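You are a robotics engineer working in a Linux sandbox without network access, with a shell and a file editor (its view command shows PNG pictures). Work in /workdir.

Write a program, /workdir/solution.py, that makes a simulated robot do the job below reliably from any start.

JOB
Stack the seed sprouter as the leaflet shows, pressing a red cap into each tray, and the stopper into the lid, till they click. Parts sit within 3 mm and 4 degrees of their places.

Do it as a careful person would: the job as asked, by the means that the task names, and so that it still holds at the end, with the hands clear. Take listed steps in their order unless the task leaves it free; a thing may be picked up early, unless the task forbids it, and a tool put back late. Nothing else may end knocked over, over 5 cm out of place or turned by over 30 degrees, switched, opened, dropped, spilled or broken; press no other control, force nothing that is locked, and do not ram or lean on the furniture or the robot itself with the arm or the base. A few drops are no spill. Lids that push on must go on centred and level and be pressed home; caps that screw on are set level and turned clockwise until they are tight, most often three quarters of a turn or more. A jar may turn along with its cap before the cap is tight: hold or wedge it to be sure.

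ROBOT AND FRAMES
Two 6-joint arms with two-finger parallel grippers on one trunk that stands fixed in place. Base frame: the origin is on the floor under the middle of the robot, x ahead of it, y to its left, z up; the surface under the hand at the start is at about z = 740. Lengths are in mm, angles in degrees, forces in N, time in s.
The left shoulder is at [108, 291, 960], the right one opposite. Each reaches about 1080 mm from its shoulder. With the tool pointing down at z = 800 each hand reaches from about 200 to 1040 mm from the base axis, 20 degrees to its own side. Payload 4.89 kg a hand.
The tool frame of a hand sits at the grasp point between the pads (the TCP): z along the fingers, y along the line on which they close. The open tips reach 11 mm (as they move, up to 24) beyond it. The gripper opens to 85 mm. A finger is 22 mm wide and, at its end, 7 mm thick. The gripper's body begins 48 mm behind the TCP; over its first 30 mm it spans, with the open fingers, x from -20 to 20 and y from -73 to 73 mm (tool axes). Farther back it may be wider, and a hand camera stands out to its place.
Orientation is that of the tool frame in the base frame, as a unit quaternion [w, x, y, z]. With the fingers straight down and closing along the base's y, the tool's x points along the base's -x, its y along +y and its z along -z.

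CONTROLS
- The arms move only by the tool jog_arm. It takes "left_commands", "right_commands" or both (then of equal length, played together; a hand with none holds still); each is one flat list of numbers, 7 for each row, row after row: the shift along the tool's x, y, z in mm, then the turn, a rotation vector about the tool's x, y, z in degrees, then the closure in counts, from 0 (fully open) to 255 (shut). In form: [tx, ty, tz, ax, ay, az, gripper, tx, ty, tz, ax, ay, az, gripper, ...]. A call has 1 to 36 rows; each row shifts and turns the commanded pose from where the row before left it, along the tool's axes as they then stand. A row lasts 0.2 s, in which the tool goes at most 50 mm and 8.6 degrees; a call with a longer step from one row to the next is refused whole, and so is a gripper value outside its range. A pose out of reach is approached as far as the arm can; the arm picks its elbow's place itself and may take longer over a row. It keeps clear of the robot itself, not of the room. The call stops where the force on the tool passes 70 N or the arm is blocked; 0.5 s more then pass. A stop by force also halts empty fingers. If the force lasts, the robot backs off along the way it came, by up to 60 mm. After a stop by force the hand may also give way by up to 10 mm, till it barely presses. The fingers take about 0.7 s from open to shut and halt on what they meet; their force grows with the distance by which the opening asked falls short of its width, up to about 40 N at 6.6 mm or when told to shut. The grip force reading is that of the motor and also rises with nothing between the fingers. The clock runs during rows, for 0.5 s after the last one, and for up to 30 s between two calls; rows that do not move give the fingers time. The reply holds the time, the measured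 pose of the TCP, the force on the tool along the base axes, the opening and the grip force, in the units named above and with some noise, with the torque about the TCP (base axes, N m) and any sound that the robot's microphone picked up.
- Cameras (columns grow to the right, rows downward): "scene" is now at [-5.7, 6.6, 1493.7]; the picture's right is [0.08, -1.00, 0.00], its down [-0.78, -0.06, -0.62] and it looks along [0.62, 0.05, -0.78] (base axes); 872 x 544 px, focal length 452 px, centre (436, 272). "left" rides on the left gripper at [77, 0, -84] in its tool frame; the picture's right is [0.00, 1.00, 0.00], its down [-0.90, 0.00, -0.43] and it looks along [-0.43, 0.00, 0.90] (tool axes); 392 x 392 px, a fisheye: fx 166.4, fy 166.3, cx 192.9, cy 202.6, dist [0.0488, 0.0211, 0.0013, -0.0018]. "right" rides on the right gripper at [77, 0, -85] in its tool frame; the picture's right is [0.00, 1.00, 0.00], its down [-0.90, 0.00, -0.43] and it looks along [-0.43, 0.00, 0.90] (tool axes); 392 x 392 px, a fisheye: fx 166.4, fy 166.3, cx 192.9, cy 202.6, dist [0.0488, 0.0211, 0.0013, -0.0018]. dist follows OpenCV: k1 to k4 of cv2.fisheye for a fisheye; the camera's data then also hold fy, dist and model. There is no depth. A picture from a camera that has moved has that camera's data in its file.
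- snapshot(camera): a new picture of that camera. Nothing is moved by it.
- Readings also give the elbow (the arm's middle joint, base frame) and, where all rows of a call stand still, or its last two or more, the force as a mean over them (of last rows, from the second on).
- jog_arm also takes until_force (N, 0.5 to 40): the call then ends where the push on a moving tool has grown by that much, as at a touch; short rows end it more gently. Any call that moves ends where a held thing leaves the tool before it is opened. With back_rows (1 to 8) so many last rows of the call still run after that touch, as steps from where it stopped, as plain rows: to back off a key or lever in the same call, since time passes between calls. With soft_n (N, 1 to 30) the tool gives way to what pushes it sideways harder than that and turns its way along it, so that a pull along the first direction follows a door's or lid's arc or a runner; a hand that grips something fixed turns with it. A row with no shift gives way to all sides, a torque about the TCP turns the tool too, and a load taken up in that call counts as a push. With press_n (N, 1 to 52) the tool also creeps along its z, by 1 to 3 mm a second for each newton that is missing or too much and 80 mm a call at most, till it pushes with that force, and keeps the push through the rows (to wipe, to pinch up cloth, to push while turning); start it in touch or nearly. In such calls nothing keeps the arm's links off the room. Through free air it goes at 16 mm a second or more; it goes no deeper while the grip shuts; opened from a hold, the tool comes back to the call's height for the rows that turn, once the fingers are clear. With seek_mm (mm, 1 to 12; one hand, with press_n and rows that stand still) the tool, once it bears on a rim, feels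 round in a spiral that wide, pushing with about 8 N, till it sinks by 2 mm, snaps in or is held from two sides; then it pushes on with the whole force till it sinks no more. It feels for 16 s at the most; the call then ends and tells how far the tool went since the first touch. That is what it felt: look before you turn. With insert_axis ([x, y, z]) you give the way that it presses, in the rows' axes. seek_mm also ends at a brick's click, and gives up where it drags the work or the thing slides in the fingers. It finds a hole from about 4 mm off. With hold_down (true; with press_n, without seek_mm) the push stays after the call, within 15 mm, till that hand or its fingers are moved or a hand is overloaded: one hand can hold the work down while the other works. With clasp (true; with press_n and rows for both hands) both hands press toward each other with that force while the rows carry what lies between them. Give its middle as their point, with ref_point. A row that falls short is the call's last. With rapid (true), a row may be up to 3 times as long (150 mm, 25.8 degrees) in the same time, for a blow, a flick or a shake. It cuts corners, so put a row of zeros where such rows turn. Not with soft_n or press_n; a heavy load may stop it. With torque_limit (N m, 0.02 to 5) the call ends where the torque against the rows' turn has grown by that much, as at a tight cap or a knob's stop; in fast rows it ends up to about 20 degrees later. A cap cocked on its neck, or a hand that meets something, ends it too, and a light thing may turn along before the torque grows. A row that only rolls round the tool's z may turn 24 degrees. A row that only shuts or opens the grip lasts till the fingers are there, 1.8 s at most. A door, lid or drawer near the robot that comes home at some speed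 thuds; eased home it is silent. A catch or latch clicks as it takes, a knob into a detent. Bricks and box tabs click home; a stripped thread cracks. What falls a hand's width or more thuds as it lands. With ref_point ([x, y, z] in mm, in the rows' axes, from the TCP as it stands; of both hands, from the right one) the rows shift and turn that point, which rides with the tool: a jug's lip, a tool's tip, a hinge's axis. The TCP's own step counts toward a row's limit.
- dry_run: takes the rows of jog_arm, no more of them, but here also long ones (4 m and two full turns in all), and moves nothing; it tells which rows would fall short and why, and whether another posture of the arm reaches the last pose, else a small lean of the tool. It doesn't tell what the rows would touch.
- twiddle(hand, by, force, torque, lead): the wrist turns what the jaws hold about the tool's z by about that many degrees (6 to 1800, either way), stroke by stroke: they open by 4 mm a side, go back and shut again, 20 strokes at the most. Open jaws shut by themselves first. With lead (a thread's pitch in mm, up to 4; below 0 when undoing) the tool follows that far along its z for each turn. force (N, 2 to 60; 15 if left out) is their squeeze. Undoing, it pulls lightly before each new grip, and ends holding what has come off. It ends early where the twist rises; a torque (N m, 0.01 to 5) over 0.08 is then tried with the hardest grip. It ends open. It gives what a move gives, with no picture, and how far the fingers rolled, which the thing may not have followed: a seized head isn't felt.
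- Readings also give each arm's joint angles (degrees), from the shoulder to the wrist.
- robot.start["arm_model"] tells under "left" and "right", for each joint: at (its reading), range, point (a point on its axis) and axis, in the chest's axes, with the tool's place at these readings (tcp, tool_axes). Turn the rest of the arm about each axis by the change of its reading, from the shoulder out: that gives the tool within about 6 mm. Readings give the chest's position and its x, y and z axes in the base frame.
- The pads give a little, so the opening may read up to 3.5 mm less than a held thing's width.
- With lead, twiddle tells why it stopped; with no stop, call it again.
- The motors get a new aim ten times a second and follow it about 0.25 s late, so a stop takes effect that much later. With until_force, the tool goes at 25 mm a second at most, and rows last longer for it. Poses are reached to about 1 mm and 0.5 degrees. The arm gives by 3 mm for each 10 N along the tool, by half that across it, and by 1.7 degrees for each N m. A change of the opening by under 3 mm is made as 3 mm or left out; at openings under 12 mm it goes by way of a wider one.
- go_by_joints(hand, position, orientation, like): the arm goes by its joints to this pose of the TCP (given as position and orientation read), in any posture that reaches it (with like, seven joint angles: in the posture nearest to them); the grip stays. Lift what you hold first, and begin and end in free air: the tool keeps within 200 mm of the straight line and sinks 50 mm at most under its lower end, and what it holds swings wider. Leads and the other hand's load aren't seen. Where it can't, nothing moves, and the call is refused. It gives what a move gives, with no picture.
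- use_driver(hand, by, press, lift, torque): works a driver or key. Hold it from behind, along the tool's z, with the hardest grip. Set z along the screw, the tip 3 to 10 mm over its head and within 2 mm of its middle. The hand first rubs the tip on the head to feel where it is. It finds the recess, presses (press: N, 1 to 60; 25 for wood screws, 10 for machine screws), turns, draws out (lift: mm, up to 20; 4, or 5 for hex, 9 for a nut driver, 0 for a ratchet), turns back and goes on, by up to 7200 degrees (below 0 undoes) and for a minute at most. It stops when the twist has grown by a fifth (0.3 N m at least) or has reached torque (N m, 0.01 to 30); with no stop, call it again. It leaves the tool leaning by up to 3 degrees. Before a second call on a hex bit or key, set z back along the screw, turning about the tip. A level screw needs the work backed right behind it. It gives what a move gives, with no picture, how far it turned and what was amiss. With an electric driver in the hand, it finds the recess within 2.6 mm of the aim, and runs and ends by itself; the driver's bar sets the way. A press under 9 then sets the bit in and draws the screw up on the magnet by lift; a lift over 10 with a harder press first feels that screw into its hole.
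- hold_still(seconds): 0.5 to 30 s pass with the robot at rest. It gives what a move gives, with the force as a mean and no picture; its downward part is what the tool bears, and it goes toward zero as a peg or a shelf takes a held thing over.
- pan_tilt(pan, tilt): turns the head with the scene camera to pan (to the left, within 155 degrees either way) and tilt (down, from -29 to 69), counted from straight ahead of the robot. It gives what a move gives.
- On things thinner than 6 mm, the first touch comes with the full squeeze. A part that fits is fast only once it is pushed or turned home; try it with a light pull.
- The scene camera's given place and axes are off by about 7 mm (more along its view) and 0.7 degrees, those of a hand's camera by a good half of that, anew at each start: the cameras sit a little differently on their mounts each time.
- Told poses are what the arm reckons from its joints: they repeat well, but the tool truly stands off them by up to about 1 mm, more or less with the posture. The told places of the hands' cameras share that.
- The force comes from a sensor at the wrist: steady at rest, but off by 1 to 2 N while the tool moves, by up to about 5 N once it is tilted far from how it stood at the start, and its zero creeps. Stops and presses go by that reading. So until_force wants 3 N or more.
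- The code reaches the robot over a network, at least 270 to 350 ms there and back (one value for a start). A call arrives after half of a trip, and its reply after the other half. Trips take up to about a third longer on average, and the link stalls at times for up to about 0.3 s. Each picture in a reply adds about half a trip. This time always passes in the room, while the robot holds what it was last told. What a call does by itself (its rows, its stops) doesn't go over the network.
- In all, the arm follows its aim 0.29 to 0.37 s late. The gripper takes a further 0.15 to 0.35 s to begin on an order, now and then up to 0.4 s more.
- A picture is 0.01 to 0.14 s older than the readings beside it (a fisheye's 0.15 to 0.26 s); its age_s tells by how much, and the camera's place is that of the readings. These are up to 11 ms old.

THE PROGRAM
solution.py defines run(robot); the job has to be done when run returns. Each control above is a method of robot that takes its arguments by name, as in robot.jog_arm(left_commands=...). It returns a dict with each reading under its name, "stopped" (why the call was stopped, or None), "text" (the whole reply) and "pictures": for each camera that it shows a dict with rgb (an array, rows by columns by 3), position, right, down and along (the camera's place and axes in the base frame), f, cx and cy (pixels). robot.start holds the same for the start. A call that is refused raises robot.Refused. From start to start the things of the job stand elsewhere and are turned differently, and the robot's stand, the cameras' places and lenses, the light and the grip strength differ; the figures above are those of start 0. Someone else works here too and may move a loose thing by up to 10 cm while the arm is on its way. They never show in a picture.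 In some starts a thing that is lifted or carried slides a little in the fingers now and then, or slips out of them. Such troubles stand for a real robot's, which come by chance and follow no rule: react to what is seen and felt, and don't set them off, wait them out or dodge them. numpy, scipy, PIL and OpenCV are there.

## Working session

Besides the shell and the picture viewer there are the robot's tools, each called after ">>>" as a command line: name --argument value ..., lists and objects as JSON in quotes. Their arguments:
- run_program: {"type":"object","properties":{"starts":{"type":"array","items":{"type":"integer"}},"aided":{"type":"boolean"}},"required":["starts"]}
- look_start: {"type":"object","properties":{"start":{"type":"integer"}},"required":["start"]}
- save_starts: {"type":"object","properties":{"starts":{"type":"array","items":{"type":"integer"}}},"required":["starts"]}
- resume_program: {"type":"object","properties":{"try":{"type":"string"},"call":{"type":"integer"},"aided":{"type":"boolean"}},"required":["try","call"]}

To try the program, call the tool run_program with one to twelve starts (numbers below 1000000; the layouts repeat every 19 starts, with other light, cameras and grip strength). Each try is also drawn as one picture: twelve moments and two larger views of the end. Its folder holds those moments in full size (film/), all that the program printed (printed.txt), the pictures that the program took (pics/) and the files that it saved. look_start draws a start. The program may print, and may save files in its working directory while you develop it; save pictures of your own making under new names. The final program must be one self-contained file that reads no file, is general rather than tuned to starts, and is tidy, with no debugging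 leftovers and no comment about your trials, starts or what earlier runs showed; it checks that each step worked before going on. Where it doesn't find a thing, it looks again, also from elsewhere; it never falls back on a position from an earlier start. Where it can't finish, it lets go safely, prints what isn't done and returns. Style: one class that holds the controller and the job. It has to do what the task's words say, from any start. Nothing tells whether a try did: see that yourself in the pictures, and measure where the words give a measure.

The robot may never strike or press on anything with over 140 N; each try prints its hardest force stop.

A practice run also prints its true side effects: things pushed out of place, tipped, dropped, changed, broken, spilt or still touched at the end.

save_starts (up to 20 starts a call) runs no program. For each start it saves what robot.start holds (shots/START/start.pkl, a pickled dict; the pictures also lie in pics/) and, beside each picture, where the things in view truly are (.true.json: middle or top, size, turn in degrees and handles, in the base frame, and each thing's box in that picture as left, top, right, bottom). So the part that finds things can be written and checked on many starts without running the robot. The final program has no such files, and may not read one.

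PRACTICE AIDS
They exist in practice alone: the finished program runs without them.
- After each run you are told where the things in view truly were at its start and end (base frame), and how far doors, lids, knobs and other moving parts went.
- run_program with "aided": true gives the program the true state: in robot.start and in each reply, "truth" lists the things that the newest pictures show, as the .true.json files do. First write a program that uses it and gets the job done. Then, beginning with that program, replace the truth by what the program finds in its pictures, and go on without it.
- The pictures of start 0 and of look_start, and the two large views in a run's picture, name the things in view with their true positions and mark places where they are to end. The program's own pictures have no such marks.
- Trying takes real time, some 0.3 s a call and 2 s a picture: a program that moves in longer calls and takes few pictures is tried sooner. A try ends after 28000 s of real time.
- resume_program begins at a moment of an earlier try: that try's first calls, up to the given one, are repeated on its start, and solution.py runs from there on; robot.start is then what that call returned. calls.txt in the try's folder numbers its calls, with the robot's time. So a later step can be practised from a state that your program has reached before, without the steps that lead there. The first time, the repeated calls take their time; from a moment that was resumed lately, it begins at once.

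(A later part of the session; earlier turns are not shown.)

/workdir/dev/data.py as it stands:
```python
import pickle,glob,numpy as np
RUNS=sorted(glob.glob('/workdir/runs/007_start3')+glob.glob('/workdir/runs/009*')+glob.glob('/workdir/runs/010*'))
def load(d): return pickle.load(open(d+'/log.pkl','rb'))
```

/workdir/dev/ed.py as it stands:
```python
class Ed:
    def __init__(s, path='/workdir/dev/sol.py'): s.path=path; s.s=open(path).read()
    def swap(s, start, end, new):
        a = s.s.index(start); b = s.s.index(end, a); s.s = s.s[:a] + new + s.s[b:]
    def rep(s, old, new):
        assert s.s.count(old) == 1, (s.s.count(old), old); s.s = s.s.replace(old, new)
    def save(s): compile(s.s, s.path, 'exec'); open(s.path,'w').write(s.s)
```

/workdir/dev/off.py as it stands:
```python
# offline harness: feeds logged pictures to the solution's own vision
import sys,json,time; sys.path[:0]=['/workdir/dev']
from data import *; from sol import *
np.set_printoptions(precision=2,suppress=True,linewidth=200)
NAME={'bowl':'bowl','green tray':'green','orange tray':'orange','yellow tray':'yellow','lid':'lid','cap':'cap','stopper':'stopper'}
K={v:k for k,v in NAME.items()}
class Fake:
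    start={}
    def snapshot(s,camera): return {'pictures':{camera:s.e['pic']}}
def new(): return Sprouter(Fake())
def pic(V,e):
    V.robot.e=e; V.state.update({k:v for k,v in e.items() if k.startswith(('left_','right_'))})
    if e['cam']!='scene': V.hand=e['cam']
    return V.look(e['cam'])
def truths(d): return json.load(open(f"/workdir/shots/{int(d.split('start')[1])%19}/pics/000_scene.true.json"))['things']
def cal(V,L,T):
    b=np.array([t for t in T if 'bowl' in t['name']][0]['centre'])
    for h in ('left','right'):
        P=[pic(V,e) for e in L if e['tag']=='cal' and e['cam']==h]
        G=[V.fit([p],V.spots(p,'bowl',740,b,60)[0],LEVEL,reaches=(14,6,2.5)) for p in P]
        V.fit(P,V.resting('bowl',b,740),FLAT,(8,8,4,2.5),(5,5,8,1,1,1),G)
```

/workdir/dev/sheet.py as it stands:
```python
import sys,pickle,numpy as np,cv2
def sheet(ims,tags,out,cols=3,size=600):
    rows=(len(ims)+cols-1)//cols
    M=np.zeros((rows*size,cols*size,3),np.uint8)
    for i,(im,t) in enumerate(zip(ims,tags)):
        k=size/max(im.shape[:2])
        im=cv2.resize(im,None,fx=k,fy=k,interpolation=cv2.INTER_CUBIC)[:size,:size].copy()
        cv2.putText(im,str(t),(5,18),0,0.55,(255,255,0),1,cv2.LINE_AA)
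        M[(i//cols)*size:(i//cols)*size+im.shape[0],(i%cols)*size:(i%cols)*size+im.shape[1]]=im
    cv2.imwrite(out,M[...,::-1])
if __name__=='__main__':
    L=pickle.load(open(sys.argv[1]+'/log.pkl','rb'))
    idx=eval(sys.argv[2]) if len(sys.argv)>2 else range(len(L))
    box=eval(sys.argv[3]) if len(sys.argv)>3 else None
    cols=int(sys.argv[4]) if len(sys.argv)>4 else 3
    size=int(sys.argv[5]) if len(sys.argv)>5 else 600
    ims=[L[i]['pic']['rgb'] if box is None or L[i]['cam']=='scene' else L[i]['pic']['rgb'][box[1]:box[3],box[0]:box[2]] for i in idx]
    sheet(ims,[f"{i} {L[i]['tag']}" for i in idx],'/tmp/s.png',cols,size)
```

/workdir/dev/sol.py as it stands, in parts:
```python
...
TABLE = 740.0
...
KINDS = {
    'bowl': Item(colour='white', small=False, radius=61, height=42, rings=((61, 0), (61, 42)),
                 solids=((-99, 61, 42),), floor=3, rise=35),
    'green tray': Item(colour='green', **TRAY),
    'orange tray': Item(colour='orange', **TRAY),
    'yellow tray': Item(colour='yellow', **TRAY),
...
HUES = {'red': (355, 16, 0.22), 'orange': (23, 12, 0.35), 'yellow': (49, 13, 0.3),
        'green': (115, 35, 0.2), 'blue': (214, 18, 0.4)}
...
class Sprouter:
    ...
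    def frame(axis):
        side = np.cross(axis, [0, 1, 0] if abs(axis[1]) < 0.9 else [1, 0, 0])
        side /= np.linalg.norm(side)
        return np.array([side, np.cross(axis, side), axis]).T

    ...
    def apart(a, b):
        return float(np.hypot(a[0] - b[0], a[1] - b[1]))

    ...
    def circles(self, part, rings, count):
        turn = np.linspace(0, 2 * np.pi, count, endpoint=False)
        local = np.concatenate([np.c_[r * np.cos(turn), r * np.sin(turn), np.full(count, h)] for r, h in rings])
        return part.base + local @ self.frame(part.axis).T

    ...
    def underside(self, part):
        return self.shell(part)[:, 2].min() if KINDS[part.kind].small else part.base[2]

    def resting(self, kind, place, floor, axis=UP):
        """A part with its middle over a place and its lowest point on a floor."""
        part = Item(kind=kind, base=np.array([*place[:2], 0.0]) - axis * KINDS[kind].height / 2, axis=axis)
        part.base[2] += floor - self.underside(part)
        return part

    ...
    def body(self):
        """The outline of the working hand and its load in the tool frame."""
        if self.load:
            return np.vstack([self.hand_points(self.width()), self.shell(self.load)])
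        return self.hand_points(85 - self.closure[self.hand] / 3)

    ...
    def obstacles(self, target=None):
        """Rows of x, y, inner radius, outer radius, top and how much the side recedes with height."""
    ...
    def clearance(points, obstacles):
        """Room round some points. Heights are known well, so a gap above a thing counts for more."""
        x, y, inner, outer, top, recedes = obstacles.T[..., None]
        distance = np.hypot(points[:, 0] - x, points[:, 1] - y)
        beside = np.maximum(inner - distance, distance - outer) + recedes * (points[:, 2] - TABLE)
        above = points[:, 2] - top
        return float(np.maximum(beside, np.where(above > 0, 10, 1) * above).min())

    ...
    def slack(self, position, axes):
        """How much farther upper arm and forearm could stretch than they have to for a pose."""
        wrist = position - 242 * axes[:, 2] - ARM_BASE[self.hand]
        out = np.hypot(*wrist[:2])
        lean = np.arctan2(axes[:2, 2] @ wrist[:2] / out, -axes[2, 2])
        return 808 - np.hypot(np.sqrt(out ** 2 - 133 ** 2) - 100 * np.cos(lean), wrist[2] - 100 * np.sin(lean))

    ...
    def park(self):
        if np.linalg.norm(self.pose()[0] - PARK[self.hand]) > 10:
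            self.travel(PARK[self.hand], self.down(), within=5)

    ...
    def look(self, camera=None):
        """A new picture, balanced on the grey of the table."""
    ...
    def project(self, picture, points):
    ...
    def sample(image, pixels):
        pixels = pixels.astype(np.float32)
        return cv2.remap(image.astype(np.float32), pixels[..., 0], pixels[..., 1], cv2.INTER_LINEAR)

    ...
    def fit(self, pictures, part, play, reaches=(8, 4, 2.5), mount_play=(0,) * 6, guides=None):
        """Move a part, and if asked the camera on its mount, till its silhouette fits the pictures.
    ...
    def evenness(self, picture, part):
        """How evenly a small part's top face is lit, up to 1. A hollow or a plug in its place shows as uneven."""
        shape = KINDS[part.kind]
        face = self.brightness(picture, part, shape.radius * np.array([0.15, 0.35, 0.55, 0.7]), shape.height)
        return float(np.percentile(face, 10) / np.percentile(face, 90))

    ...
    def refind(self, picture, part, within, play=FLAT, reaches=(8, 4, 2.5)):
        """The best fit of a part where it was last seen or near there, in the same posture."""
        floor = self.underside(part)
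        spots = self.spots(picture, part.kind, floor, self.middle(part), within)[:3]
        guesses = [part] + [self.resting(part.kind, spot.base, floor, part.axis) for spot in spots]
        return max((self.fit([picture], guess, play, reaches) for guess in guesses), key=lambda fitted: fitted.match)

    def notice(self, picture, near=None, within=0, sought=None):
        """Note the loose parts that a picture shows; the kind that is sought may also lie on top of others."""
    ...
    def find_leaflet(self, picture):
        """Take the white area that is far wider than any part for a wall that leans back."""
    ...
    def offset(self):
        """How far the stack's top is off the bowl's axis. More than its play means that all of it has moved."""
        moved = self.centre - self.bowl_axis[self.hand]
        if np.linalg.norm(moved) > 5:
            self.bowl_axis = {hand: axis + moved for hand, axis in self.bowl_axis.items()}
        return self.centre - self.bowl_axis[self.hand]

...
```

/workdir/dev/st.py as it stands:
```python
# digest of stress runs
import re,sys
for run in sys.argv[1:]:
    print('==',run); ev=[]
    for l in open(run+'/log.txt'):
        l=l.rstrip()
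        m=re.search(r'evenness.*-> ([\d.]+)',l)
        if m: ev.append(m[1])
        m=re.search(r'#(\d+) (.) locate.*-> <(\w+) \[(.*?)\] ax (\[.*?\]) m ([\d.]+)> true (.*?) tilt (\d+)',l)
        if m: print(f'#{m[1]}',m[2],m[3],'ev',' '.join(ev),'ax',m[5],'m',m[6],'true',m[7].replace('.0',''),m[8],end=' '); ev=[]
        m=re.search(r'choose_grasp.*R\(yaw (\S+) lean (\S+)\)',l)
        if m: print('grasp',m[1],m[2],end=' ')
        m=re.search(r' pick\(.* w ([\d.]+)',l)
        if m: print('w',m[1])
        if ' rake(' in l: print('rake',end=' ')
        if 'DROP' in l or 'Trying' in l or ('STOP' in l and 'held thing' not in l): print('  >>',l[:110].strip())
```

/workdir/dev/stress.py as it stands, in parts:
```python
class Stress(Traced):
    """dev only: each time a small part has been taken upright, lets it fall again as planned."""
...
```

```bash
cd /workdir; python3 dev/st.py runs/024_start16 runs/024_start9 | sed 's/>> Trying again: /! /; s/there was no room to take the cap//' | grep -v 'slipped out' | cut -c1-150
```

```text
== runs/024_start16
grasp -0 0   ! the green tray has moved
grasp 20 0 w 4.3
#22 l cap ev 0.96 0.96 0.96 ax [0.0, 0.0, 1.0] m 0.87 true [578, -114, 748] 0 grasp -0 0 w 15.6
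grasp -0 0 w 4.7
#35 l cap ev 0.97 0.95 0.96 ax [0.0, 0.0, 1.0] m 0.79 true [490, 24, 748] 0 grasp -0 0 w 15.2
  >> DROP cap (0, -45) 80 50 45
#42 l cap ev 0.58 0.70 0.53 0.79 ax [-0.56, 0.83, 0.0] m 0.73 true [674, 7, 823] 90 rake   ! 
#48 l cap ev 0.77 0.72 0.72 0.82 ax [-0.61, 0.79, -0.0] m 0.77 true [679, 7, 823] 90 rake   ! 
#54 l cap ev 0.80 0.82 0.83 0.79 ax [-0.56, 0.83, 0.0] m 0.75 true [681, 13, 823] 90 rake   ! 
#60 l cap ev 0.76 0.83 0.82 0.59 ax [-0.56, 0.83, 0.0] m 0.83 true [681, 21, 823] 90 rake   ! 
#66 l cap ev 0.85 0.88 0.84 0.78 ax [-0.58, 0.81, -0.0] m 0.83 true [684, 25, 823] 90 grasp -54 38 w 16.0
#71 l cap ev 0.95 0.96 0.97 ax [0.0, 0.0, 1.0] m 0.84 true [516, 140, 748] 0 grasp -0 0 w 16.0
  >> DROP cap (-30, 30) 0 50 45
#77 l cap ev 0.13 0.14 0.14 ax [0.0, 0.0, -1.0] m 0.70 true [679, 80, 823] 180 grasp -90 -38 w 15.2
#83 l cap ev 0.88 0.87 0.82 0.18 ax [1.0, -0.02, -0.0] m 0.75 true [507, 137, 748] 90 grasp -1 -38 w 16.0
#88 l cap ev 0.95 0.97 0.96 ax [0.0, 0.0, 1.0] m 0.82 true [506, 140, 748] 0 grasp -0 0 w 16.0
  >> DROP cap (20, 5) 0 -50 45
#95 l cap ev 0.91 0.88 0.83 0.61 ax [-0.92, -0.38, 0.0] m 0.67 true [695, 58, 823] 90 grasp 22 38 w 16.0
#99 l cap ev 0.97 0.97 0.97 ax [0.0, 0.0, 1.0] m 0.80 true [516, 141, 748] 0 grasp -0 0 w 16.0
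grasp -0 0 w 4.3
#112 l cap ev 0.95 0.91 0.97 ax [0.0, 0.0, 1.0] m 0.90 true [484, -36, 748] 0 grasp -0 0 w 15.6
  >> DROP cap (0, 45) 0 50 45
#119 l cap ev 0.88 0.83 0.87 0.23 ax [1.0, 0.05, 0.0] m 0.71 true [675, 63, 852] 90 grasp 3 -38   ! the fingers missed the cap
#126 l cap ev 0.89 0.80 0.86 0.20 ax [0.99, 0.1, -0.0] m 0.66 true [675, 66, 852] 90 grasp -84 0 w 16.8
#132 l cap ev 0.90 0.85 0.79 0.17 ax [0.02, 1.0, -0.0] m 0.84 true [512, 140, 748] 90 grasp 89 -38 w 16.0
#137 l cap ev 0.97 0.97 0.96 ax [0.0, 0.0, 1.0] m 0.84 true [507, 160, 748] 0 grasp -0 0 w 16.0
  >> DROP cap (25, -25) 0 -50 55
#144 l cap ev 0.85 0.89 0.74 0.70 ax [-1.0, 0.02, 0.0] m 0.67 true [695, 27, 852] 90 grasp 89 0 w 17.2
#150 l cap ev 0.95 0.92 0.86 0.34 ax [0.02, 1.0, 0.0] m 0.80 true [510, -39, 748] 90 grasp 89 -38 w 16.0
#155 l cap ev 0.96 0.95 0.95 ax [0.0, 0.0, 1.0] m 0.84 true [509, -40, 748] 0 grasp -0 0 w 16.0
  ! the yellow tray does not sit centred
grasp 0 0 w 4.7
#169 r lid ev  ax [0.0, 0.0, 1.0] m 0.98 true [568, -261, 753] 0 grasp -0 0 w 35.5
#177 l stopper ev 0.89 0.94 0.93 ax [0.0, 0.0, 1.0] m 0.78 true [814, 228, 750] 0 grasp -0 0 w 26.1
== runs/024_start9
grasp -0 0 w 4.9
#19 l cap ev 0.97 0.97 0.97 ax [0.0, 0.0, 1.0] m 0.92 true [696, 60, 748] 0 grasp -0 0 w 16.1
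grasp -0 0 w 4.5
#33 l cap ev 0.98 0.99 0.97 ax [0.0, 0.0, 1.0] m 0.92 true [517, -17, 748] 0 grasp 20 0 w 15.0
grasp -0 0 w 4.9
#46 l cap ev 0.99 0.98 0.98 ax [0.0, 0.0, 1.0] m 0.93 true [481, -130, 748] 0 grasp -0 0 w 15.0
#51 r lid ev  ax [0.0, 0.0, 1.0] m 0.95 true [503, -273, 753] 0 grasp -0 0   ! the lid has moved
#54 r lid ev  ax [0.0, 0.0, 1.0] m 0.95 true [422, -235, 754] 0 grasp -0 0 w 34.6
#62 l stopper ev 0.97 0.97 0.97 ax [0.0, 0.0, 1.0] m 0.91 true [573, 323, 750] 0 grasp -0 0 w 26.9
  ! the left hand does not reach [427.  99. 838.]
#68 l stopper ev 0.98 0.97 0.97 ax [0.0, 0.0, 1.0] m 0.92 true [389, 89, 750] 0 grasp -0 0 w 26.9
  >> DROP stopper (-130, 0) 40 70 130
  ! the stopper is not where it was
  ! the stopper is not where it was
  ! the stopper is not where it was
  ! the stopper is not where it was
  ! the stopper is not where it was
  ! the stopper is not where it was
  ! the stopper is not where it was
  ! the stopper is not where it was
  ! the stopper is not where it was
  ! the stopper is not where it was
  ! the stopper is not where it was
  ! the stopper is not where it was
  ! the stopper is not where it was
  ! the stopper is not where it was
  ! the stopper is not where it was
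  ! the stopper is not where it was
  ! the stopper is not where it was
  ! the stopper is not where it was
  ! the stopper is not where it was
  ! the stopper is not where it was
  ! the stopper is not where it was
  ! the stopper is not where it was
  ! the stopper is not where it was
  ! the stopper is not where it was
  ! the stopper is not where it was
  ! the stopper is not where it was
  ! the stopper is not where it was
  ! the stopper is not where it was
  ! the stopper is not where it was
```

```bash
cd /workdir; grep -v '      fit' runs/024_start9/log.txt | grep -A22 'DROP stopper' | cut -c1-170; python3 dev/sheet.py runs/024_start9 "[70,71,72,73,74,75]" None 3 500
```

```text
   DROP stopper (-130, 0) 40 70 130
Trying again: the stopper slipped out of the fingers
 591.4 #70 l recover() -> None 
 596.2 locate RAISED the stopper is not where it was
Trying again: the stopper is not where it was
 601.8 #72 l recover() -> None 
 604.4 locate RAISED the stopper is not where it was
Trying again: the stopper is not where it was
 609.4 #74 l recover() -> None 
 612.1 locate RAISED the stopper is not where it was
Trying again: the stopper is not where it was
 617.1 #76 l recover() -> None 
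 619.7 locate RAISED the stopper is not where it was
Trying again: the stopper is not where it was
 624.7 #78 l recover() -> None 
 627.4 locate RAISED the stopper is not where it was
Trying again: the stopper is not where it was
 632.4 #80 l recover() -> None 
 635.0 locate RAISED the stopper is not where it was
Trying again: the stopper is not where it was
 640.0 #82 l recover() -> None 
 642.7 locate RAISED the stopper is not where it was
Trying again: the stopper is not where it was
```

View /tmp/s.png

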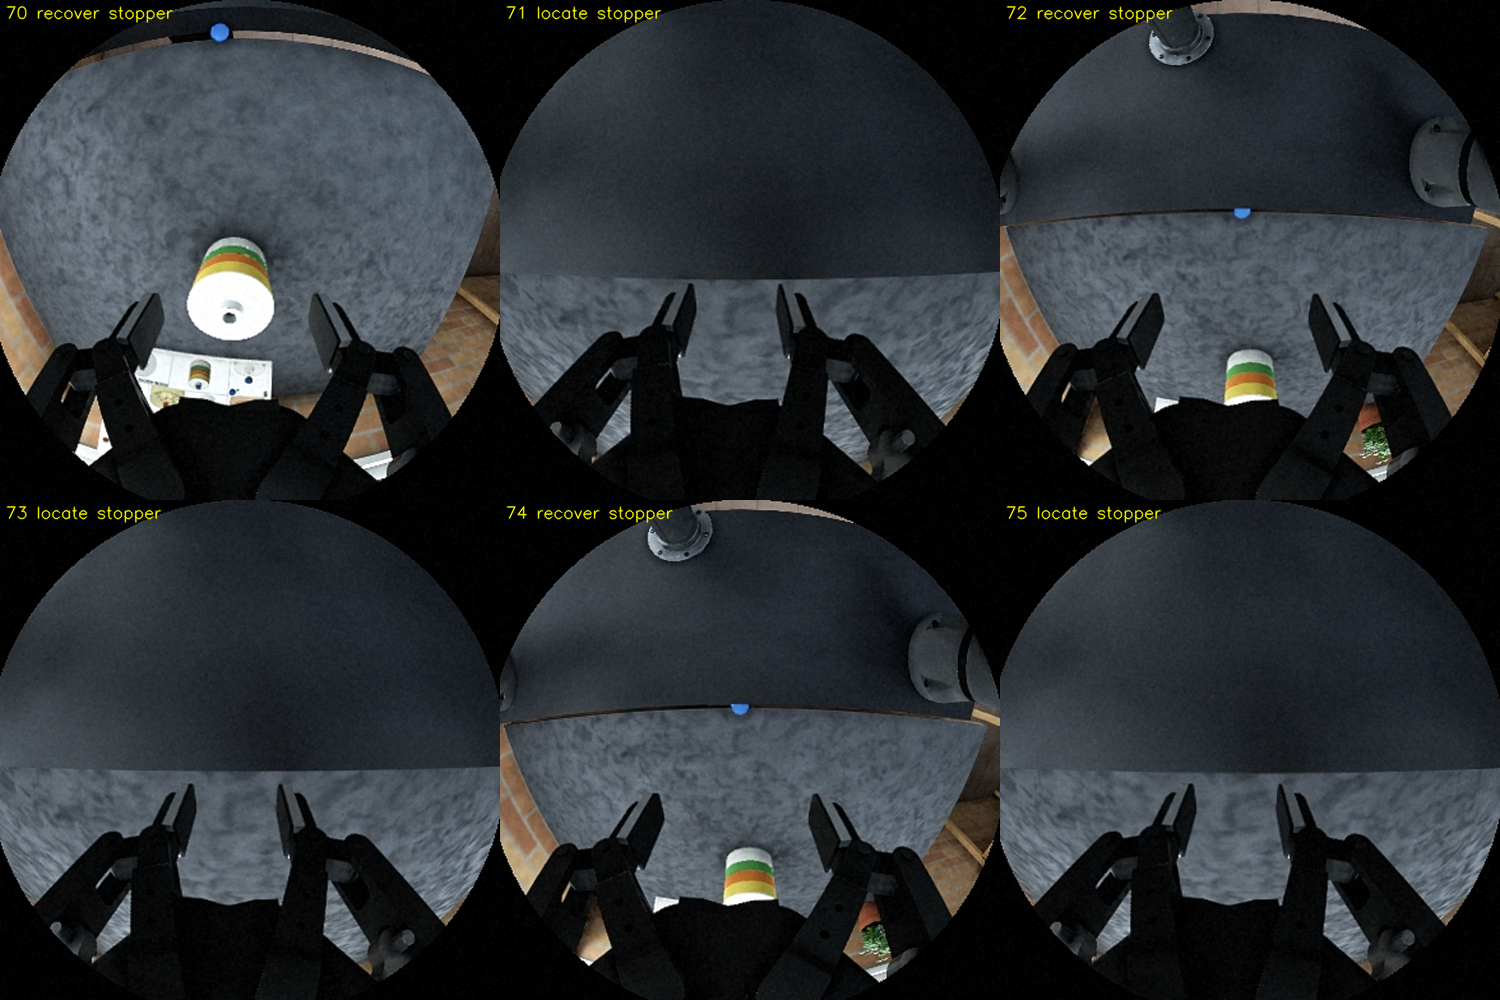

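```bash
cd /workdir; grep -E 'calibrate\(|check_top\(' runs/024_start9/log.txt | cut -c1-150 | sed -n '1,2p;$p'; T=$(grep 'check_top(' runs/024_start9/log.txt | tail -1 | awk '{print $1}'); grep " $T s" runs/024_start9/calls.txt; python3 - <<'E'
import pickle,numpy as np
L=pickle.load(open('/workdir/runs/024_start9/log.pkl','rb'))
for i in (70,71,72): print(L[i]['left_position'],L[i]['pic']['position'])
print({e['cam']:e['mount'].round(2).tolist() for e in L})
E
cat > /tmp/e.py <<'E'
import sys; sys.path.insert(0,'/workdir/dev')
from ed import Ed
e=Ed()
e.rep("rows = [(0, 0, -99, 9999, TABLE, 0), *self.walls]","rows = [(0, 0, -99, 9999, TABLE, 0), *TRUNK, *self.walls]")
e.rep("CAMERA = np","TRUNK = [(60, y, -99, 105, 900, 0) for y in range(-360, 361, 60)]\nCAMERA = np")
e.save()
E
python3 /tmp/e.py
```

```text
  24.1 #5 l calibrate() -> None [ 4.6  2.2  1.3 -0.1  0.8 -0.1] [580.4 100.1]
  47.4 #10 r calibrate() -> None [-2.5 -2.3 -3.4 -0.1  0.6 -0.5] [578.9 100.3]
 482.7 #58 r check_top(R(yaw -0 lean 0)) -> None centre [579.2  99.4] true [580.0, 99.0, 876.0] tilt 0 yaw -104.0 [862.0, 889.0]
268 482.7 s jog_arm
[465.5, 114.3, 1019.5] [ 389.2  113.7 1103.3]
[174.0, 80.1, 821.8] [ 97.8  79.5 905.7]
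[173.2, 80.0, 1018.2] [  97.1   79.6 1102.1]
{'scene': [0.0, 0.0, 0.0, 0.0, 0.0, 0.0], 'left': [4.65, 2.2, 1.34, -0.13, 0.77, -0.06], 'right': [-2.53, -2.3, -3.43, -0.13, 0.58, -0.5]}
```

```bash
cd /workdir; cat dev/sol.py dev/trace.py dev/stress.py > solution.py
cat >> solution.py <<'E'
def run(robot):
    s = Stress(robot)
    s.plan = [None] * 7 + [[((35, 10), 0, -50, 45), ((0, 40), 0, 55, 60), ((0, 0), 0, 20, 50), ((75, 0), 0, 0, 170), ((0, 170), 80, 55, 70), ((0, 170), 0, 30, 150), ((20, 150), -80, 45, 120), ((10, -5), 0, 0, 70)]]
    s.mount['left'] = np.array([4.65, 2.2, 1.34, -0.13, 0.77, -0.06]); s.mount['right'] = np.array([-2.53, -2.3, -3.43, -0.13, 0.58, -0.5])
    s.stack = ['bowl', 'green tray', 'orange tray', 'yellow tray', 'lid']; s.todo = ['stopper']; s.hand = 'right'
    s.centre = np.array([579.2, 99.4]); s.bowl_axis = {'left': np.array([580.4, 100.1]), 'right': np.array([578.9, 100.3])}
    s.park(); s.find_leaflet(s.look('scene'))
    try: s.run()
    finally: s.save()
E
```

```text
(no output)
```

>>> resume_program --try "024_start9" --call 268 --aided true

```text
start 9: the program ran to its end; ended at 1507 s after 476 calls; force stops 0; side effects: none; picture: runs/025_start9/film.png
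truly, at the start (base frame, mm): green seed tray middle [447.0, 279.0, 758.0], turned -17.0 degrees; orange seed tray middle [706.0, -82.0, 758.0], turned -78.0 degrees; yellow seed tray middle [793.0, 393.0, 758.0], turned -162.0 degrees; sprouter lid middle [503.0, -273.0, 753.0], turned -104.0 degrees; siphon cap middle [517.0, -17.0, 748.0], turned 89.0 degrees; siphon cap middle [696.0, 60.0, 748.0], turned -86.0 degrees; siphon cap middle [481.0, -130.0, 748.0], turned 39.0 degrees; vent stopper middle [573.0, 323.0, 750.0], turned -88.0 degrees; sprouter bowl middle [580.0, 100.0, 761.0], turned -90.0 degrees
truly, at the end (base frame, mm): green seed tray middle [580.0, 100.0, 793.0], turned -19.0 degrees; orange seed tray middle [581.0, 99.0, 822.0], turned -77.0 degrees; yellow seed tray middle [580.0, 100.0, 851.0], turned -163.0 degrees; sprouter lid middle [580.0, 98.0, 875.0], turned -104.0 degrees; vent stopper middle [580.0, 98.0, 892.0], turned 61.0 degrees; sprouter bowl middle [580.0, 100.0, 761.0], turned -90.0 degrees; leaflet middle [937.0, -29.0, 873.0], turned -97.0 degrees
```

```bash
cd /workdir; python3 dev/st.py runs/025_start9 | sed 's/>> Trying again: /! /; s/there was no room to take the stopper//' | cut -c1-150 | uniq -c | head -70
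```

```text
      1 == runs/025_start9
      1 #5 l stopper ev 0.97 0.95 0.96 ax [0.0, 0.0, 1.0] m 0.90 true [573, 323, 750] 0 grasp -0 0 w 26.9
      1   >> DROP stopper (35, 10) 0 -50 45
      1   ! the stopper slipped out of the fingers
      1 #13 l stopper ev 0.55 0.59 0.55 ax [0.0, -0.0, -1.0] m 0.89 true [680, 140, 752] 50 grasp -0 -38 w 27.6
      1 #18 r stopper ev 0.77 0.64 0.86 ax [0.0, -0.0, -1.0] m 0.74 true [600, -89, 750] 180 grasp -0 38 w 26.9
      1 #23 r stopper ev 0.91 0.88 0.86 ax [-0.79, -0.09, 0.6] m 0.66 true [603, -89, 752] 51 grasp 6 27 w 27.3
      1 #28 r stopper ev 1.00 0.99 0.99 ax [0.0, 0.0, 1.0] m 0.56 true [587, -91, 750] 0 grasp -0 0 w 25.9
      1   >> DROP stopper (0, 40) 0 55 60
      1   ! the stopper slipped out of the fingers
      1 #34 l stopper ev 0.68 0.63 0.67 ax [-0.68, -0.73, 0.0] m 0.75 true [417, 69, 754] 90 grasp 47 38 w 26.9
      1 #39 l stopper ev 0.97 0.97 0.95 ax [0.0, 0.0, 1.0] m 0.90 true [392, 48, 750] 0 grasp -0 0 w 26.9
      1   >> DROP stopper (0, 0) 0 20 50
      1   ! the stopper slipped out of the fingers
      1 #45 l stopper ev 0.96 0.96 0.94 ax [0.0, 0.0, 1.0] m 0.93 true [580, 99, 893] 0 grasp -0 0 w 27.6
      1   >> DROP stopper (75, 0) 0 0 170
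      1   ! the stopper slipped out of the fingers
      1 #52 l stopper ev 0.54 0.68 0.50 ax [0.0, 0.0, -1.0] m 0.85 true [657, 99, 750] 180 grasp -0 -38 w 26.9
      1 #57 r stopper ev 0.79 0.95 0.98 ax [0.8, 0.06, 0.6] m 0.50 true [596, -92, 752] 51 grasp 4 -27 w 25.9
      1 #62 r stopper ev 0.99 1.00 1.00 ax [0.0, 0.0, 1.0] m 0.45 true [610, -90, 750] 0 grasp -0 0 w 25.9
      1   >> DROP stopper (0, 170) 80 55 70
      1   ! the stopper slipped out of the fingers
      1 grasp -0 38 w 26.9
      1 #73 l stopper ev 0.56 0.77 0.54 0.94 0.89 0.83 ax [-0.75, -0.28, 0.6] m 0.89 true [403, 41, 752] 51 grasp 21 27 w 25.9
      1 #78 l stopper ev 0.97 0.97 0.98 ax [0.0, 0.0, 1.0] m 0.91 true [386, 29, 750] 0 grasp -0 0 w 25.9
      1   >> DROP stopper (0, 170) 0 30 150
      1   ! the stopper slipped out of the fingers
      1 #84 l stopper ev 0.89 0.68 0.77 ax [-0.79, -0.11, 0.6] m 0.88 true [562, 267, 752] 50 grasp 8 27 w 26.9
      1 #89 l stopper ev 0.97 0.96 0.96 ax [0.0, 0.0, 1.0] m 0.93 true [467, 270, 750] 0 grasp -0 0 w 26.9
      1   >> DROP stopper (20, 150) -80 45 120
      1   ! the stopper slipped out of the fingers
      1 #95 l stopper ev 0.41 0.45 0.78 ax [0.86, -0.51, 0.0] m 0.67 true [767, 226, 754] 90 grasp -31 0 w 25.9
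      1 #100 l stopper ev 0.39 0.60 0.54 ax [1.0, 0.01, 0.0] m 0.73 true [467, 269, 754] 90 grasp 1 -38 w 25.9
      1 #105 l stopper ev 0.96 0.97 0.97 ax [0.0, 0.0, 1.0] m 0.92 true [465, 270, 750] 0 grasp -0 0 w 25.9
      1   >> DROP stopper (10, -5) 0 0 70
      1   ! the stopper slipped out of the fingers
      1 #111 l stopper ev 0.59 0.63 0.51 ax [-0.56, 0.57, 0.6] m 0.78 true [581, 98, 898] 57 grasp -45 27 w 28.0
      1 #116 l stopper ev 0.97 0.97 0.97 ax [0.0, 0.0, 1.0] m 0.92 true [409, 189, 750] 0 grasp -0 0 w 26.9
```

```bash
cd /workdir; python3 dev/sheet.py runs/025_start9 "[16,21,26,27,28,55,60,62]" "(146,150,246,250)" 4 300; python3 - <<'E'
import pickle,numpy as np,cv2
L=pickle.load(open('/workdir/runs/025_start9/log.pkl','rb'))
for i in (26,60,62):
    im=L[i]['pic']['rgb']; h=cv2.cvtColor(im.astype(np.float32),cv2.COLOR_RGB2HSV)
    print(i,[ (im[v,193].tolist(),int(h[v,193,0])) for v in range(180,225,5)], np.median(im[60:150,120:260].reshape(-1,3),0))
E
grep -B20 '#62 r examine' runs/025_start9/log.txt | grep fit | cut -c1-110 | tail -19 | awk '{print $(NF-2), $NF}' | tr '\n' ';'
```

```text
26 [([90, 105, 117], 206), ([82, 98, 107], 201), ([72, 84, 94], 207), ([34, 59, 96], 215), ([43, 110, 202], 214), ([93, 198, 255], 201), ([95, 200, 253], 200), ([97, 204, 255], 199), ([98, 204, 254], 199)] [ 92. 109. 121.]
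60 [([100, 118, 127], 200), ([89, 105, 114], 201), ([60, 73, 82], 204), ([22, 55, 112], 218), ([65, 140, 227], 212), ([102, 209, 255], 198), ([100, 207, 255], 198), ([103, 212, 255], 196), ([109, 217, 255], 195)] [ 98. 115. 128.]
62 [([100, 119, 132], 204), ([94, 112, 127], 207), ([79, 94, 104], 204), ([64, 114, 195], 217), ([96, 201, 255], 200), ([104, 222, 255], 193), ([108, 220, 255], 194), ([109, 221, 255], 193), ([111, 221, 255], 194)] [115. 135. 148.]
0.37> 53.0;0.38> 53.0;0.37> 53.0;0.33> 53.0;0.40> 53.0;0.37> 53.0;0.39> 53.0;0.35> 53.0;0.35> 90.0;0.34> 90.0;0.35> 90.0;0.31> 90.0;0.28> 90.0;0.31> 90.0;0.29> 90.0;0.30> 90.0;0.45> 180.0;
```

View /tmp/s.png

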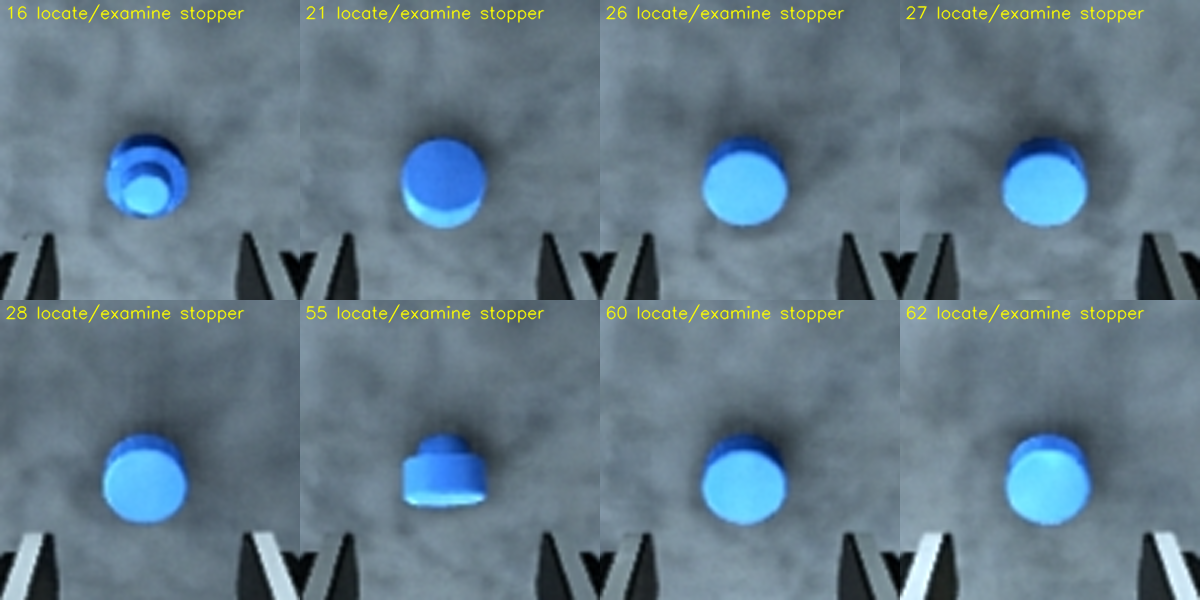

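```bash
cd /workdir; cat > /tmp/a.py <<'E'
import sys; sys.path.insert(0,'/workdir/dev')
from off import *
import sol,pickle,glob,collections
def even(V,p,part,img):
    sh=KINDS[part.kind]
    pts=V.circles(part,[(s*sh.radius,sh.height) for s in (0.15,0.35,0.55,0.7)],12)
    b=V.sample(img,V.project(p,pts)[None])+1
    return float(np.percentile(b,10)/np.percentile(b,90))
res=collections.defaultdict(list)
for run in sorted(glob.glob('runs/02[1345]_*')):
    L=pickle.load(open(run+'/log.pkl','rb'))
    for i,e in enumerate(L[:-2]):
        for kind in ('stopper','cap'):
          if all(x['tag']=='locate/examine '+kind for x in L[i:i+3]) and e.get('truth'):
            t=[t for t in e['truth'] if kind in t['name']]
            if not t: continue
            P=np.array(e[e['cam']+'_position'])
            t=min(t,key=lambda t:np.linalg.norm(np.array(t['centre'])-P))
            if np.hypot(*(np.array(t['centre'])-P)[:2])>30 or t['tilt'] not in (0,180): continue
            ms=[]
            for hue in ([(214,18,0.4),(206,30,0.35)] if kind=='stopper' else [(214,18,0.4)]):
                sol.HUES['blue']=hue
                V=new(); V.mount[e['cam']]=e['mount']; ps=[pic(V,x) for x in L[i:i+3]]
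                part=V.fit(ps,V.resting(kind,np.array(t['centre']),t['foot_top_z'][0]),(10,10,5,0,0,0)); ms.append(round(part.match,2))
            res[kind,t['tilt']].append((round(float(np.median([even(V,p,part,p.high+p.low) for p in ps])),2),round(float(np.median([even(V,p,part,p.high) for p in ps])),2),ms))
for k,v in res.items():
    v.sort(); print(k,len(v),v if k[0]=='stopper' else (v[:5],v[-3:]))
E
python3 /tmp/a.py
```

```text
('cap', 0) 23 ([(0.89, 0.91, [0.74]), (0.9, 0.94, [0.68]), (0.93, 0.95, [0.9]), (0.94, 0.93, [0.61]), (0.95, 0.95, [0.84])], [(0.97, 0.97, [0.8]), (0.97, 0.97, [0.84]), (0.97, 0.97, [0.89])])
('stopper', 180) 3 [(0.46, 0.55, [0.85, 0.85]), (0.58, 0.62, [0.83, 0.83]), (0.61, 0.78, [0.74, 0.76])]
('cap', 180) 7 ([(0.11, 0.16, [0.38]), (0.12, 0.14, [0.7]), (0.12, 0.15, [0.84]), (0.13, 0.19, [0.37]), (0.14, 0.2, [0.45])], [(0.14, 0.2, [0.45]), (0.14, 0.21, [0.4]), (0.14, 0.22, [0.56])])
('stopper', 0) 12 [(0.91, 0.93, [0.78, 0.78]), (0.94, 0.96, [0.9, 0.91]), (0.94, 0.96, [0.93, 0.93]), (0.94, 0.96, [0.93, 0.93]), (0.95, 0.97, [0.9, 0.9]), (0.95, 0.97, [0.92, 0.93]), (0.95, 0.97, [0.92, 0.93]), (0.95, 0.97, [0.92, 0.93]), (0.96, 0.97, [0.91, 0.92]), (0.96, 0.97, [0.92, 0.93]), (0.96, 1.0, [0.45, 0.68]), (0.96, 1.0, [0.56, 0.76])]
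```

```bash
cd /workdir; cat > /tmp/e.py <<'E'
import sys; sys.path.insert(0,'/workdir/dev')
from ed import Ed
e=Ed()
e.rep("'blue': (214, 18, 0.4)","'blue': (206, 30, 0.35)")
e.rep("return self.sample(picture.high, self.project(picture, points)[None]) + 1","return self.sample(picture.high + picture.low, self.project(picture, points)[None]) + 1")
e.rep("for picture in pictures]) > 0.82","for picture in pictures]) > 0.76")
e.save()
E
python3 /tmp/e.py; cat > /tmp/a.py <<'E'
import sys; sys.path.insert(0,'/workdir/dev')
from off import *
import pickle,glob,re
# end-on views of caps on the table: new evenness against old
for run in sorted(glob.glob('runs/02[34]_*')):
    L=pickle.load(open(run+'/log.pkl','rb')); txt=open(run+'/log.txt').read()
    for m in re.finditer(r'-> ([\d.]+) \n.*#(\d+) . right_way_round\(<cap \[(.*?)\] ax (\[.*?\])',txt):
        base=np.array(m[3].split(),float); ax=np.array(eval(m[4])); ax/=np.linalg.norm(ax)
        if base[2]>760: continue
        e=L[int(m[2])]; V=new(); V.mount[e['cam']]=e['mount']; p=pic(V,e)
        if ax[0]>0: base,ax=base+17*ax,-ax
        print((m[1],round(V.evenness(p,V.refind(p,Item(kind='cap',base=base,axis=ax),6)),2)),end=' ')
print()
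for s in range(19):
    st=pickle.load(open(f'shots/{s}/start.pkl','rb')); V=new(); p=pic(V,dict(cam='scene',pic=st['pictures']['scene']))
    V.find_leaflet(p); V.notice(p); T=truths(f'start{s}')
    bad=[(x.kind,x.base.round()) for x in V.loose if not any(NAME[x.kind] in t['name'] and V.apart(t['centre'],x.base)<30 for t in T)]
    print(s,len(V.loose),bad,end=' | ')
E
python3 /tmp/a.py
```

```text
('0.71', 0.73) ('0.22', 0.2) ('0.64', 0.71) ('0.35', 0.31) ('0.54', 0.56) ('0.70', 0.75) ('0.62', 0.63) ('0.33', 0.26) ('0.18', 0.18) ('0.17', 0.17) ('0.34', 0.3) 
0 9 [] | 1 9 [] | 2 9 [] | 3 9 [] | 4 9 [] | 5 9 [] | 6 10 [('cap', array([1087.,  596.,  740.]))] | 7 9 [] | 8 9 [] | 9 9 [] | 10 9 [] | 11 9 [] | 12 9 [] | 13 9 [] | 14 9 [] | 15 9 [] | 16 9 [] | 17 9 [] | 18 9 [] | 
```

```bash
cd /workdir; cat > /tmp/e.py <<'E'
import sys; sys.path.insert(0,'/workdir/dev')
from ed import Ed
e=Ed()
e.rep("for base in ARM_BASE.values()) < 1060]","for base in ARM_BASE.values()) < 980]")
e.rep("np.linalg.norm(self.offset()) < 2\n","np.linalg.norm(self.offset()) < 2.3\n")
e.rep('"""Finds the parts, stacks them with whichever hand is nearer and checks every step."""','"""Finds the parts with the cameras, stacks them one hand at a time and checks every step."""')
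e.swap("TABLE = 740.0","# The order that the leaflet",'''TABLE = 740.0
UP = np.array([0.0, 0.0, 1.0])

# The robot: places in the base frame, then the hand's camera and the shut fingertips in the tool frame.
PARK = {'left': (560, 380, 1120), 'right': (560, -280, 1120)}
ARM_BASE = {'left': (60, 420, 960), 'right': (60, -420, 960)}
TRUNK = [(60, y, -99, 105, 900, 0) for y in range(-360, 361, 60)]
CAMERA = np.array([77.0, 0.0, -84.0])
TIPS = 24.3

# Closures for holding and for pushing, and the turns of the hand to choose from.
SHUT, FIST = 255, 246
YAWS = range(-90, 91, 10)
LEANS = (0, -15, 15, -30, 30)

''')
e.swap("# Every part is round.","TRAY = dict",'''# Every part is round. Heights count from its underside.
#   rings: (radius, height) of its outline       solids: (inner radius, outer radius, top) as an obstacle
#   rests: tilts in which it can lie             inside: its solids for a hand that reaches into it
#   floor: where a stray part lies on it         rise, socket: where the next large or small part sits
#   grip: height of the TCP when it is taken     rim: the TCP's distance from its axis
#   waist: the middle of what the pads hold      entry: how far it sinks into its seat
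#   opening: closure before the grasp            widths: openings that mean it is held
''')
e.rep("DETENT = 1.2\n","\n# How far a small part stands proud of its seat before it clicks.\nDETENT = 1.2\n")
e.rep('''        place = max((place for place in places if place[0] > 360 and 380 < self.apart(place, ARM_BASE[self.hand]) < 760),
                    key=merit)
''','''        places = [place for place in places if place[0] > 360 and 380 < self.apart(place, ARM_BASE[self.hand]) < 760]
        place = max(places, key=merit)
''')
e.rep('''            return min(self.slack(position, axes), self.clearance(position + self.body() @ axes.T, self.obstacles()), 30)
''','''            clearance = self.clearance(position + self.body() @ axes.T, self.obstacles())
            return min(self.slack(position, axes), clearance, 30)
''')
e.rep("except (RuntimeError, self.robot.Refused) as trouble:\n                print('Trying","except (RuntimeError, ValueError, self.robot.Refused) as trouble:\n                print('Trying")
e.rep("except (RuntimeError, self.robot.Refused) as trouble:\n                print('Trouble","except (RuntimeError, ValueError, self.robot.Refused) as trouble:\n                print('Trouble")
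e.rep('"""The plainest grasp that leaves room round the hand, lies well within reach and keeps the part in sight."""','"""The plainest grasp with room round the hand, well within reach and with the part in sight."""')
e.save()
E
python3 /tmp/e.py; awk 'length>120{print FILENAME": "FNR}' dev/sol.py; python3 -m pyflakes dev/sol.py 2>&1 | head; cp dev/sol.py solution.py; cp dev/sol.py dev/sol_v5.py
cat > dev/pr.sh <<'E'
for d in "$@"; do echo "$d: $(sed 's/Trying again: //' $d/printed.txt | tr '\n' '|')"; done
E
```

```text
python3.13: No module named pyflakes
```

>>> run_program --starts '[29,30,31,33,34,26]'

```text
start 29: the program ran to its end; ended at 565 s after 294 calls; force stops 0; side effects: none; picture: runs/026_start29/film.png
truly, at the start (base frame, mm): green seed tray middle [556.0, 240.0, 758.0], turned -88.0 degrees; orange seed tray middle [736.0, 11.0, 758.0], turned -89.0 degrees; yellow seed tray middle [808.0, 253.0, 758.0], turned 2.0 degrees; sprouter lid middle [634.0, -222.0, 753.0], turned 146.0 degrees; siphon cap middle [727.0, 123.0, 748.0], turned 165.0 degrees; siphon cap middle [569.0, -19.0, 748.0], turned -126.0 degrees; siphon cap middle [503.0, -137.0, 748.0], turned -176.0 degrees; vent stopper middle [676.0, 257.0, 750.0], turned 179.0 degrees; sprouter bowl middle [580.0, 100.0, 761.0], turned -90.0 degrees; pot of basil middle [970.0, 597.0, 865.0], turned -90.0 degrees; leaflet middle [942.0, -171.0, 873.0], turned -95.0 degrees
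truly, at the end (base frame, mm): green seed tray middle [580.0, 100.0, 793.0], turned -58.0 degrees; orange seed tray middle [581.0, 100.0, 822.0], turned -88.0 degrees; yellow seed tray middle [581.0, 100.0, 851.0], turned 6.0 degrees; sprouter lid middle [580.0, 100.0, 876.0], turned 145.0 degrees; vent stopper middle [580.0, 100.0, 892.0], turned 180.0 degrees
The sprouter is stacked.

start 30: the program ran to its end; ended at 659 s after 346 calls; force stops 0; side effects: none; picture: runs/026_start30/film.png
truly, at the start (base frame, mm): green seed tray middle [397.0, 106.0, 758.0], turned 5.0 degrees; orange seed tray middle [740.0, -40.0, 758.0], turned 76.0 degrees; yellow seed tray middle [742.0, 135.0, 758.0], turned 99.0 degrees; sprouter lid middle [676.0, -418.0, 753.0], turned -167.0 degrees; siphon cap middle [480.0, -400.0, 748.0], turned 160.0 degrees; siphon cap middle [761.0, -227.0, 748.0], turned 168.0 degrees; siphon cap middle [629.0, -223.0, 748.0], turned -96.0 degrees; vent stopper middle [506.0, 121.0, 750.0], turned 152.0 degrees; sprouter bowl middle [580.0, -50.0, 761.0], turned -90.0 degrees; leaflet middle [929.0, -360.0, 873.0], turned -90.0 degrees
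truly, at the end (base frame, mm): green seed tray middle [580.0, -50.0, 793.0], turned 4.0 degrees; orange seed tray middle [580.0, -51.0, 822.0], turned 76.0 degrees; yellow seed tray middle [580.0, -50.0, 851.0], turned 98.0 degrees; sprouter lid middle [579.0, -50.0, 876.0], turned -167.0 degrees; vent stopper middle [579.0, -50.0, 892.0], turned 154.0 degrees; sprouter bowl middle [580.0, -50.0, 761.0], turned -90.0 degrees
Trying again: the yellow tray does not sit centred
The sprouter is stacked.

start 31: the program ran to its end; ended at 611 s after 310 calls; force stops 0; side effects: none; picture: runs/026_start31/film.png
truly, at the start (base frame, mm): green seed tray middle [498.0, 449.0, 758.0], turned 149.0 degrees; orange seed tray middle [649.0, -47.0, 758.0], turned -165.0 degrees; yellow seed tray middle [680.0, 321.0, 758.0], turned 4.0 degrees; sprouter lid middle [577.0, -248.0, 753.0], turned 112.0 degrees; siphon cap middle [796.0, 33.0, 748.0], turned 130.0 degrees; siphon cap middle [381.0, -66.0, 748.0], turned -161.0 degrees; siphon cap middle [481.0, 135.0, 748.0], turned -33.0 degrees; vent stopper middle [573.0, 290.0, 750.0], turned -61.0 degrees; sprouter bowl middle [580.0, 150.0, 761.0], turned -90.0 degrees
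truly, at the end (base frame, mm): green seed tray middle [581.0, 150.0, 793.0], turned 150.0 degrees; orange seed tray middle [581.0, 150.0, 822.0], turned -165.0 degrees; yellow seed tray middle [581.0, 149.0, 851.0], turned 3.0 degrees; sprouter lid middle [580.0, 150.0, 876.0], turned 112.0 degrees; vent stopper middle [580.0, 150.0, 892.0], turned -21.0 degrees; sprouter bowl middle [580.0, 150.0, 761.0], turned -90.0 degrees
Trying again: the cap has moved
The sprouter is stacked.

start 33: the program ran to its end; ended at 717 s after 386 calls; force stops 0; side effects: none; picture: runs/026_start33/film.png
truly, at the start (base frame, mm): green seed tray middle [556.0, 305.0, 758.0], turned -83.0 degrees; orange seed tray middle [757.0, 66.0, 758.0], turned 2.0 degrees; yellow seed tray middle [797.0, 350.0, 758.0], turned 67.0 degrees; sprouter lid middle [750.0, -110.0, 753.0], turned -173.0 degrees; siphon cap middle [570.0, -234.0, 748.0], turned -76.0 degrees; siphon cap middle [626.0, -178.0, 748.0], turned 3.0 degrees; siphon cap middle [510.0, -49.0, 748.0], turned -79.0 degrees; vent stopper middle [651.0, 405.0, 750.0], turned 90.0 degrees; leaflet middle [954.0, -192.0, 873.0], turned -91.0 degrees; sprouter bowl middle [580.0, 100.0, 761.0], turned -90.0 degrees
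truly, at the end (base frame, mm): green seed tray middle [580.0, 98.0, 793.0], turned -84.0 degrees; orange seed tray middle [579.0, 99.0, 822.0], turned 4.0 degrees; yellow seed tray middle [579.0, 99.0, 851.0], turned 67.0 degrees; sprouter lid middle [580.0, 100.0, 876.0], turned -172.0 degrees; vent stopper middle [580.0, 100.0, 892.0], turned 90.0 degrees
Trying again: the orange tray has moved
Trying again: the cap is not where it was
Trying again: the yellow tray does not sit centred
Trying again: the lid does not sit centred
The sprouter is stacked.

start 34: the program ran to its end; ended at 630 s after 322 calls; force stops 0; side effects: none; picture: runs/026_start34/film.png
truly, at the start (base frame, mm): green seed tray middle [596.0, 245.0, 758.0], turned 97.0 degrees; orange seed tray middle [797.0, -31.0, 758.0], turned -148.0 degrees; yellow seed tray middle [797.0, 274.0, 758.0], turned 45.0 degrees; sprouter lid middle [727.0, -258.0, 753.0], turned -125.0 degrees; siphon cap middle [494.0, -207.0, 748.0], turned 165.0 degrees; siphon cap middle [635.0, -118.0, 748.0], turned 118.0 degrees; siphon cap middle [575.0, -198.0, 748.0], turned 177.0 degrees; vent stopper middle [616.0, 436.0, 750.0], turned -155.0 degrees; sprouter bowl middle [630.0, 50.0, 761.0], turned -90.0 degrees
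truly, at the end (base frame, mm): green seed tray middle [630.0, 51.0, 793.0], turned 96.0 degrees; orange seed tray middle [630.0, 50.0, 822.0], turned -148.0 degrees; yellow seed tray middle [630.0, 50.0, 851.0], turned 44.0 degrees; sprouter lid middle [629.0, 51.0, 876.0], turned -125.0 degrees; vent stopper middle [629.0, 51.0, 892.0], turned -157.0 degrees
Trying again: the cap has moved
Trying again: the cap is not where it was
The sprouter is stacked.

start 26: the program ran to its end; ended at 616 s after 305 calls; force stops 0; side effects: none; picture: runs/026_start26/film.png
truly, at the start (base frame, mm): green seed tray middle [643.0, 438.0, 758.0], turned -148.0 degrees; orange seed tray middle [790.0, -127.0, 758.0], turned -99.0 degrees; yellow seed tray middle [840.0, 208.0, 758.0], turned -74.0 degrees; sprouter lid middle [770.0, -311.0, 753.0], turned 66.0 degrees; siphon cap middle [630.0, -257.0, 748.0], turned 40.0 degrees; siphon cap middle [679.0, -111.0, 748.0], turned -145.0 degrees; siphon cap middle [508.0, 30.0, 748.0], turned -33.0 degrees; vent stopper middle [790.0, 27.0, 750.0], turned 4.0 degrees; sprouter bowl middle [680.0, 50.0, 761.0], turned -90.0 degrees
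truly, at the end (base frame, mm): green seed tray middle [680.0, 50.0, 793.0], turned -149.0 degrees; orange seed tray middle [679.0, 50.0, 822.0], turned -99.0 degrees; yellow seed tray middle [680.0, 50.0, 851.0], turned -75.0 degrees; sprouter lid middle [680.0, 50.0, 876.0], turned 72.0 degrees; vent stopper middle [680.0, 50.0, 892.0], turned -37.0 degrees
The sprouter is stacked.
```

```bash
cd /workdir; sh dev/pr.sh runs/026_*; ls runs/026_start29
```

```text
runs/026_start26: The sprouter is stacked.|
runs/026_start29: The sprouter is stacked.|
runs/026_start30: the yellow tray does not sit centred|The sprouter is stacked.|
runs/026_start31: the cap has moved|The sprouter is stacked.|
runs/026_start33: the orange tray has moved|the cap is not where it was|the yellow tray does not sit centred|the lid does not sit centred|The sprouter is stacked.|
runs/026_start34: the cap has moved|the cap is not where it was|The sprouter is stacked.|
calls.txt
film
film.png
pics
printed.txt
solution.py
```

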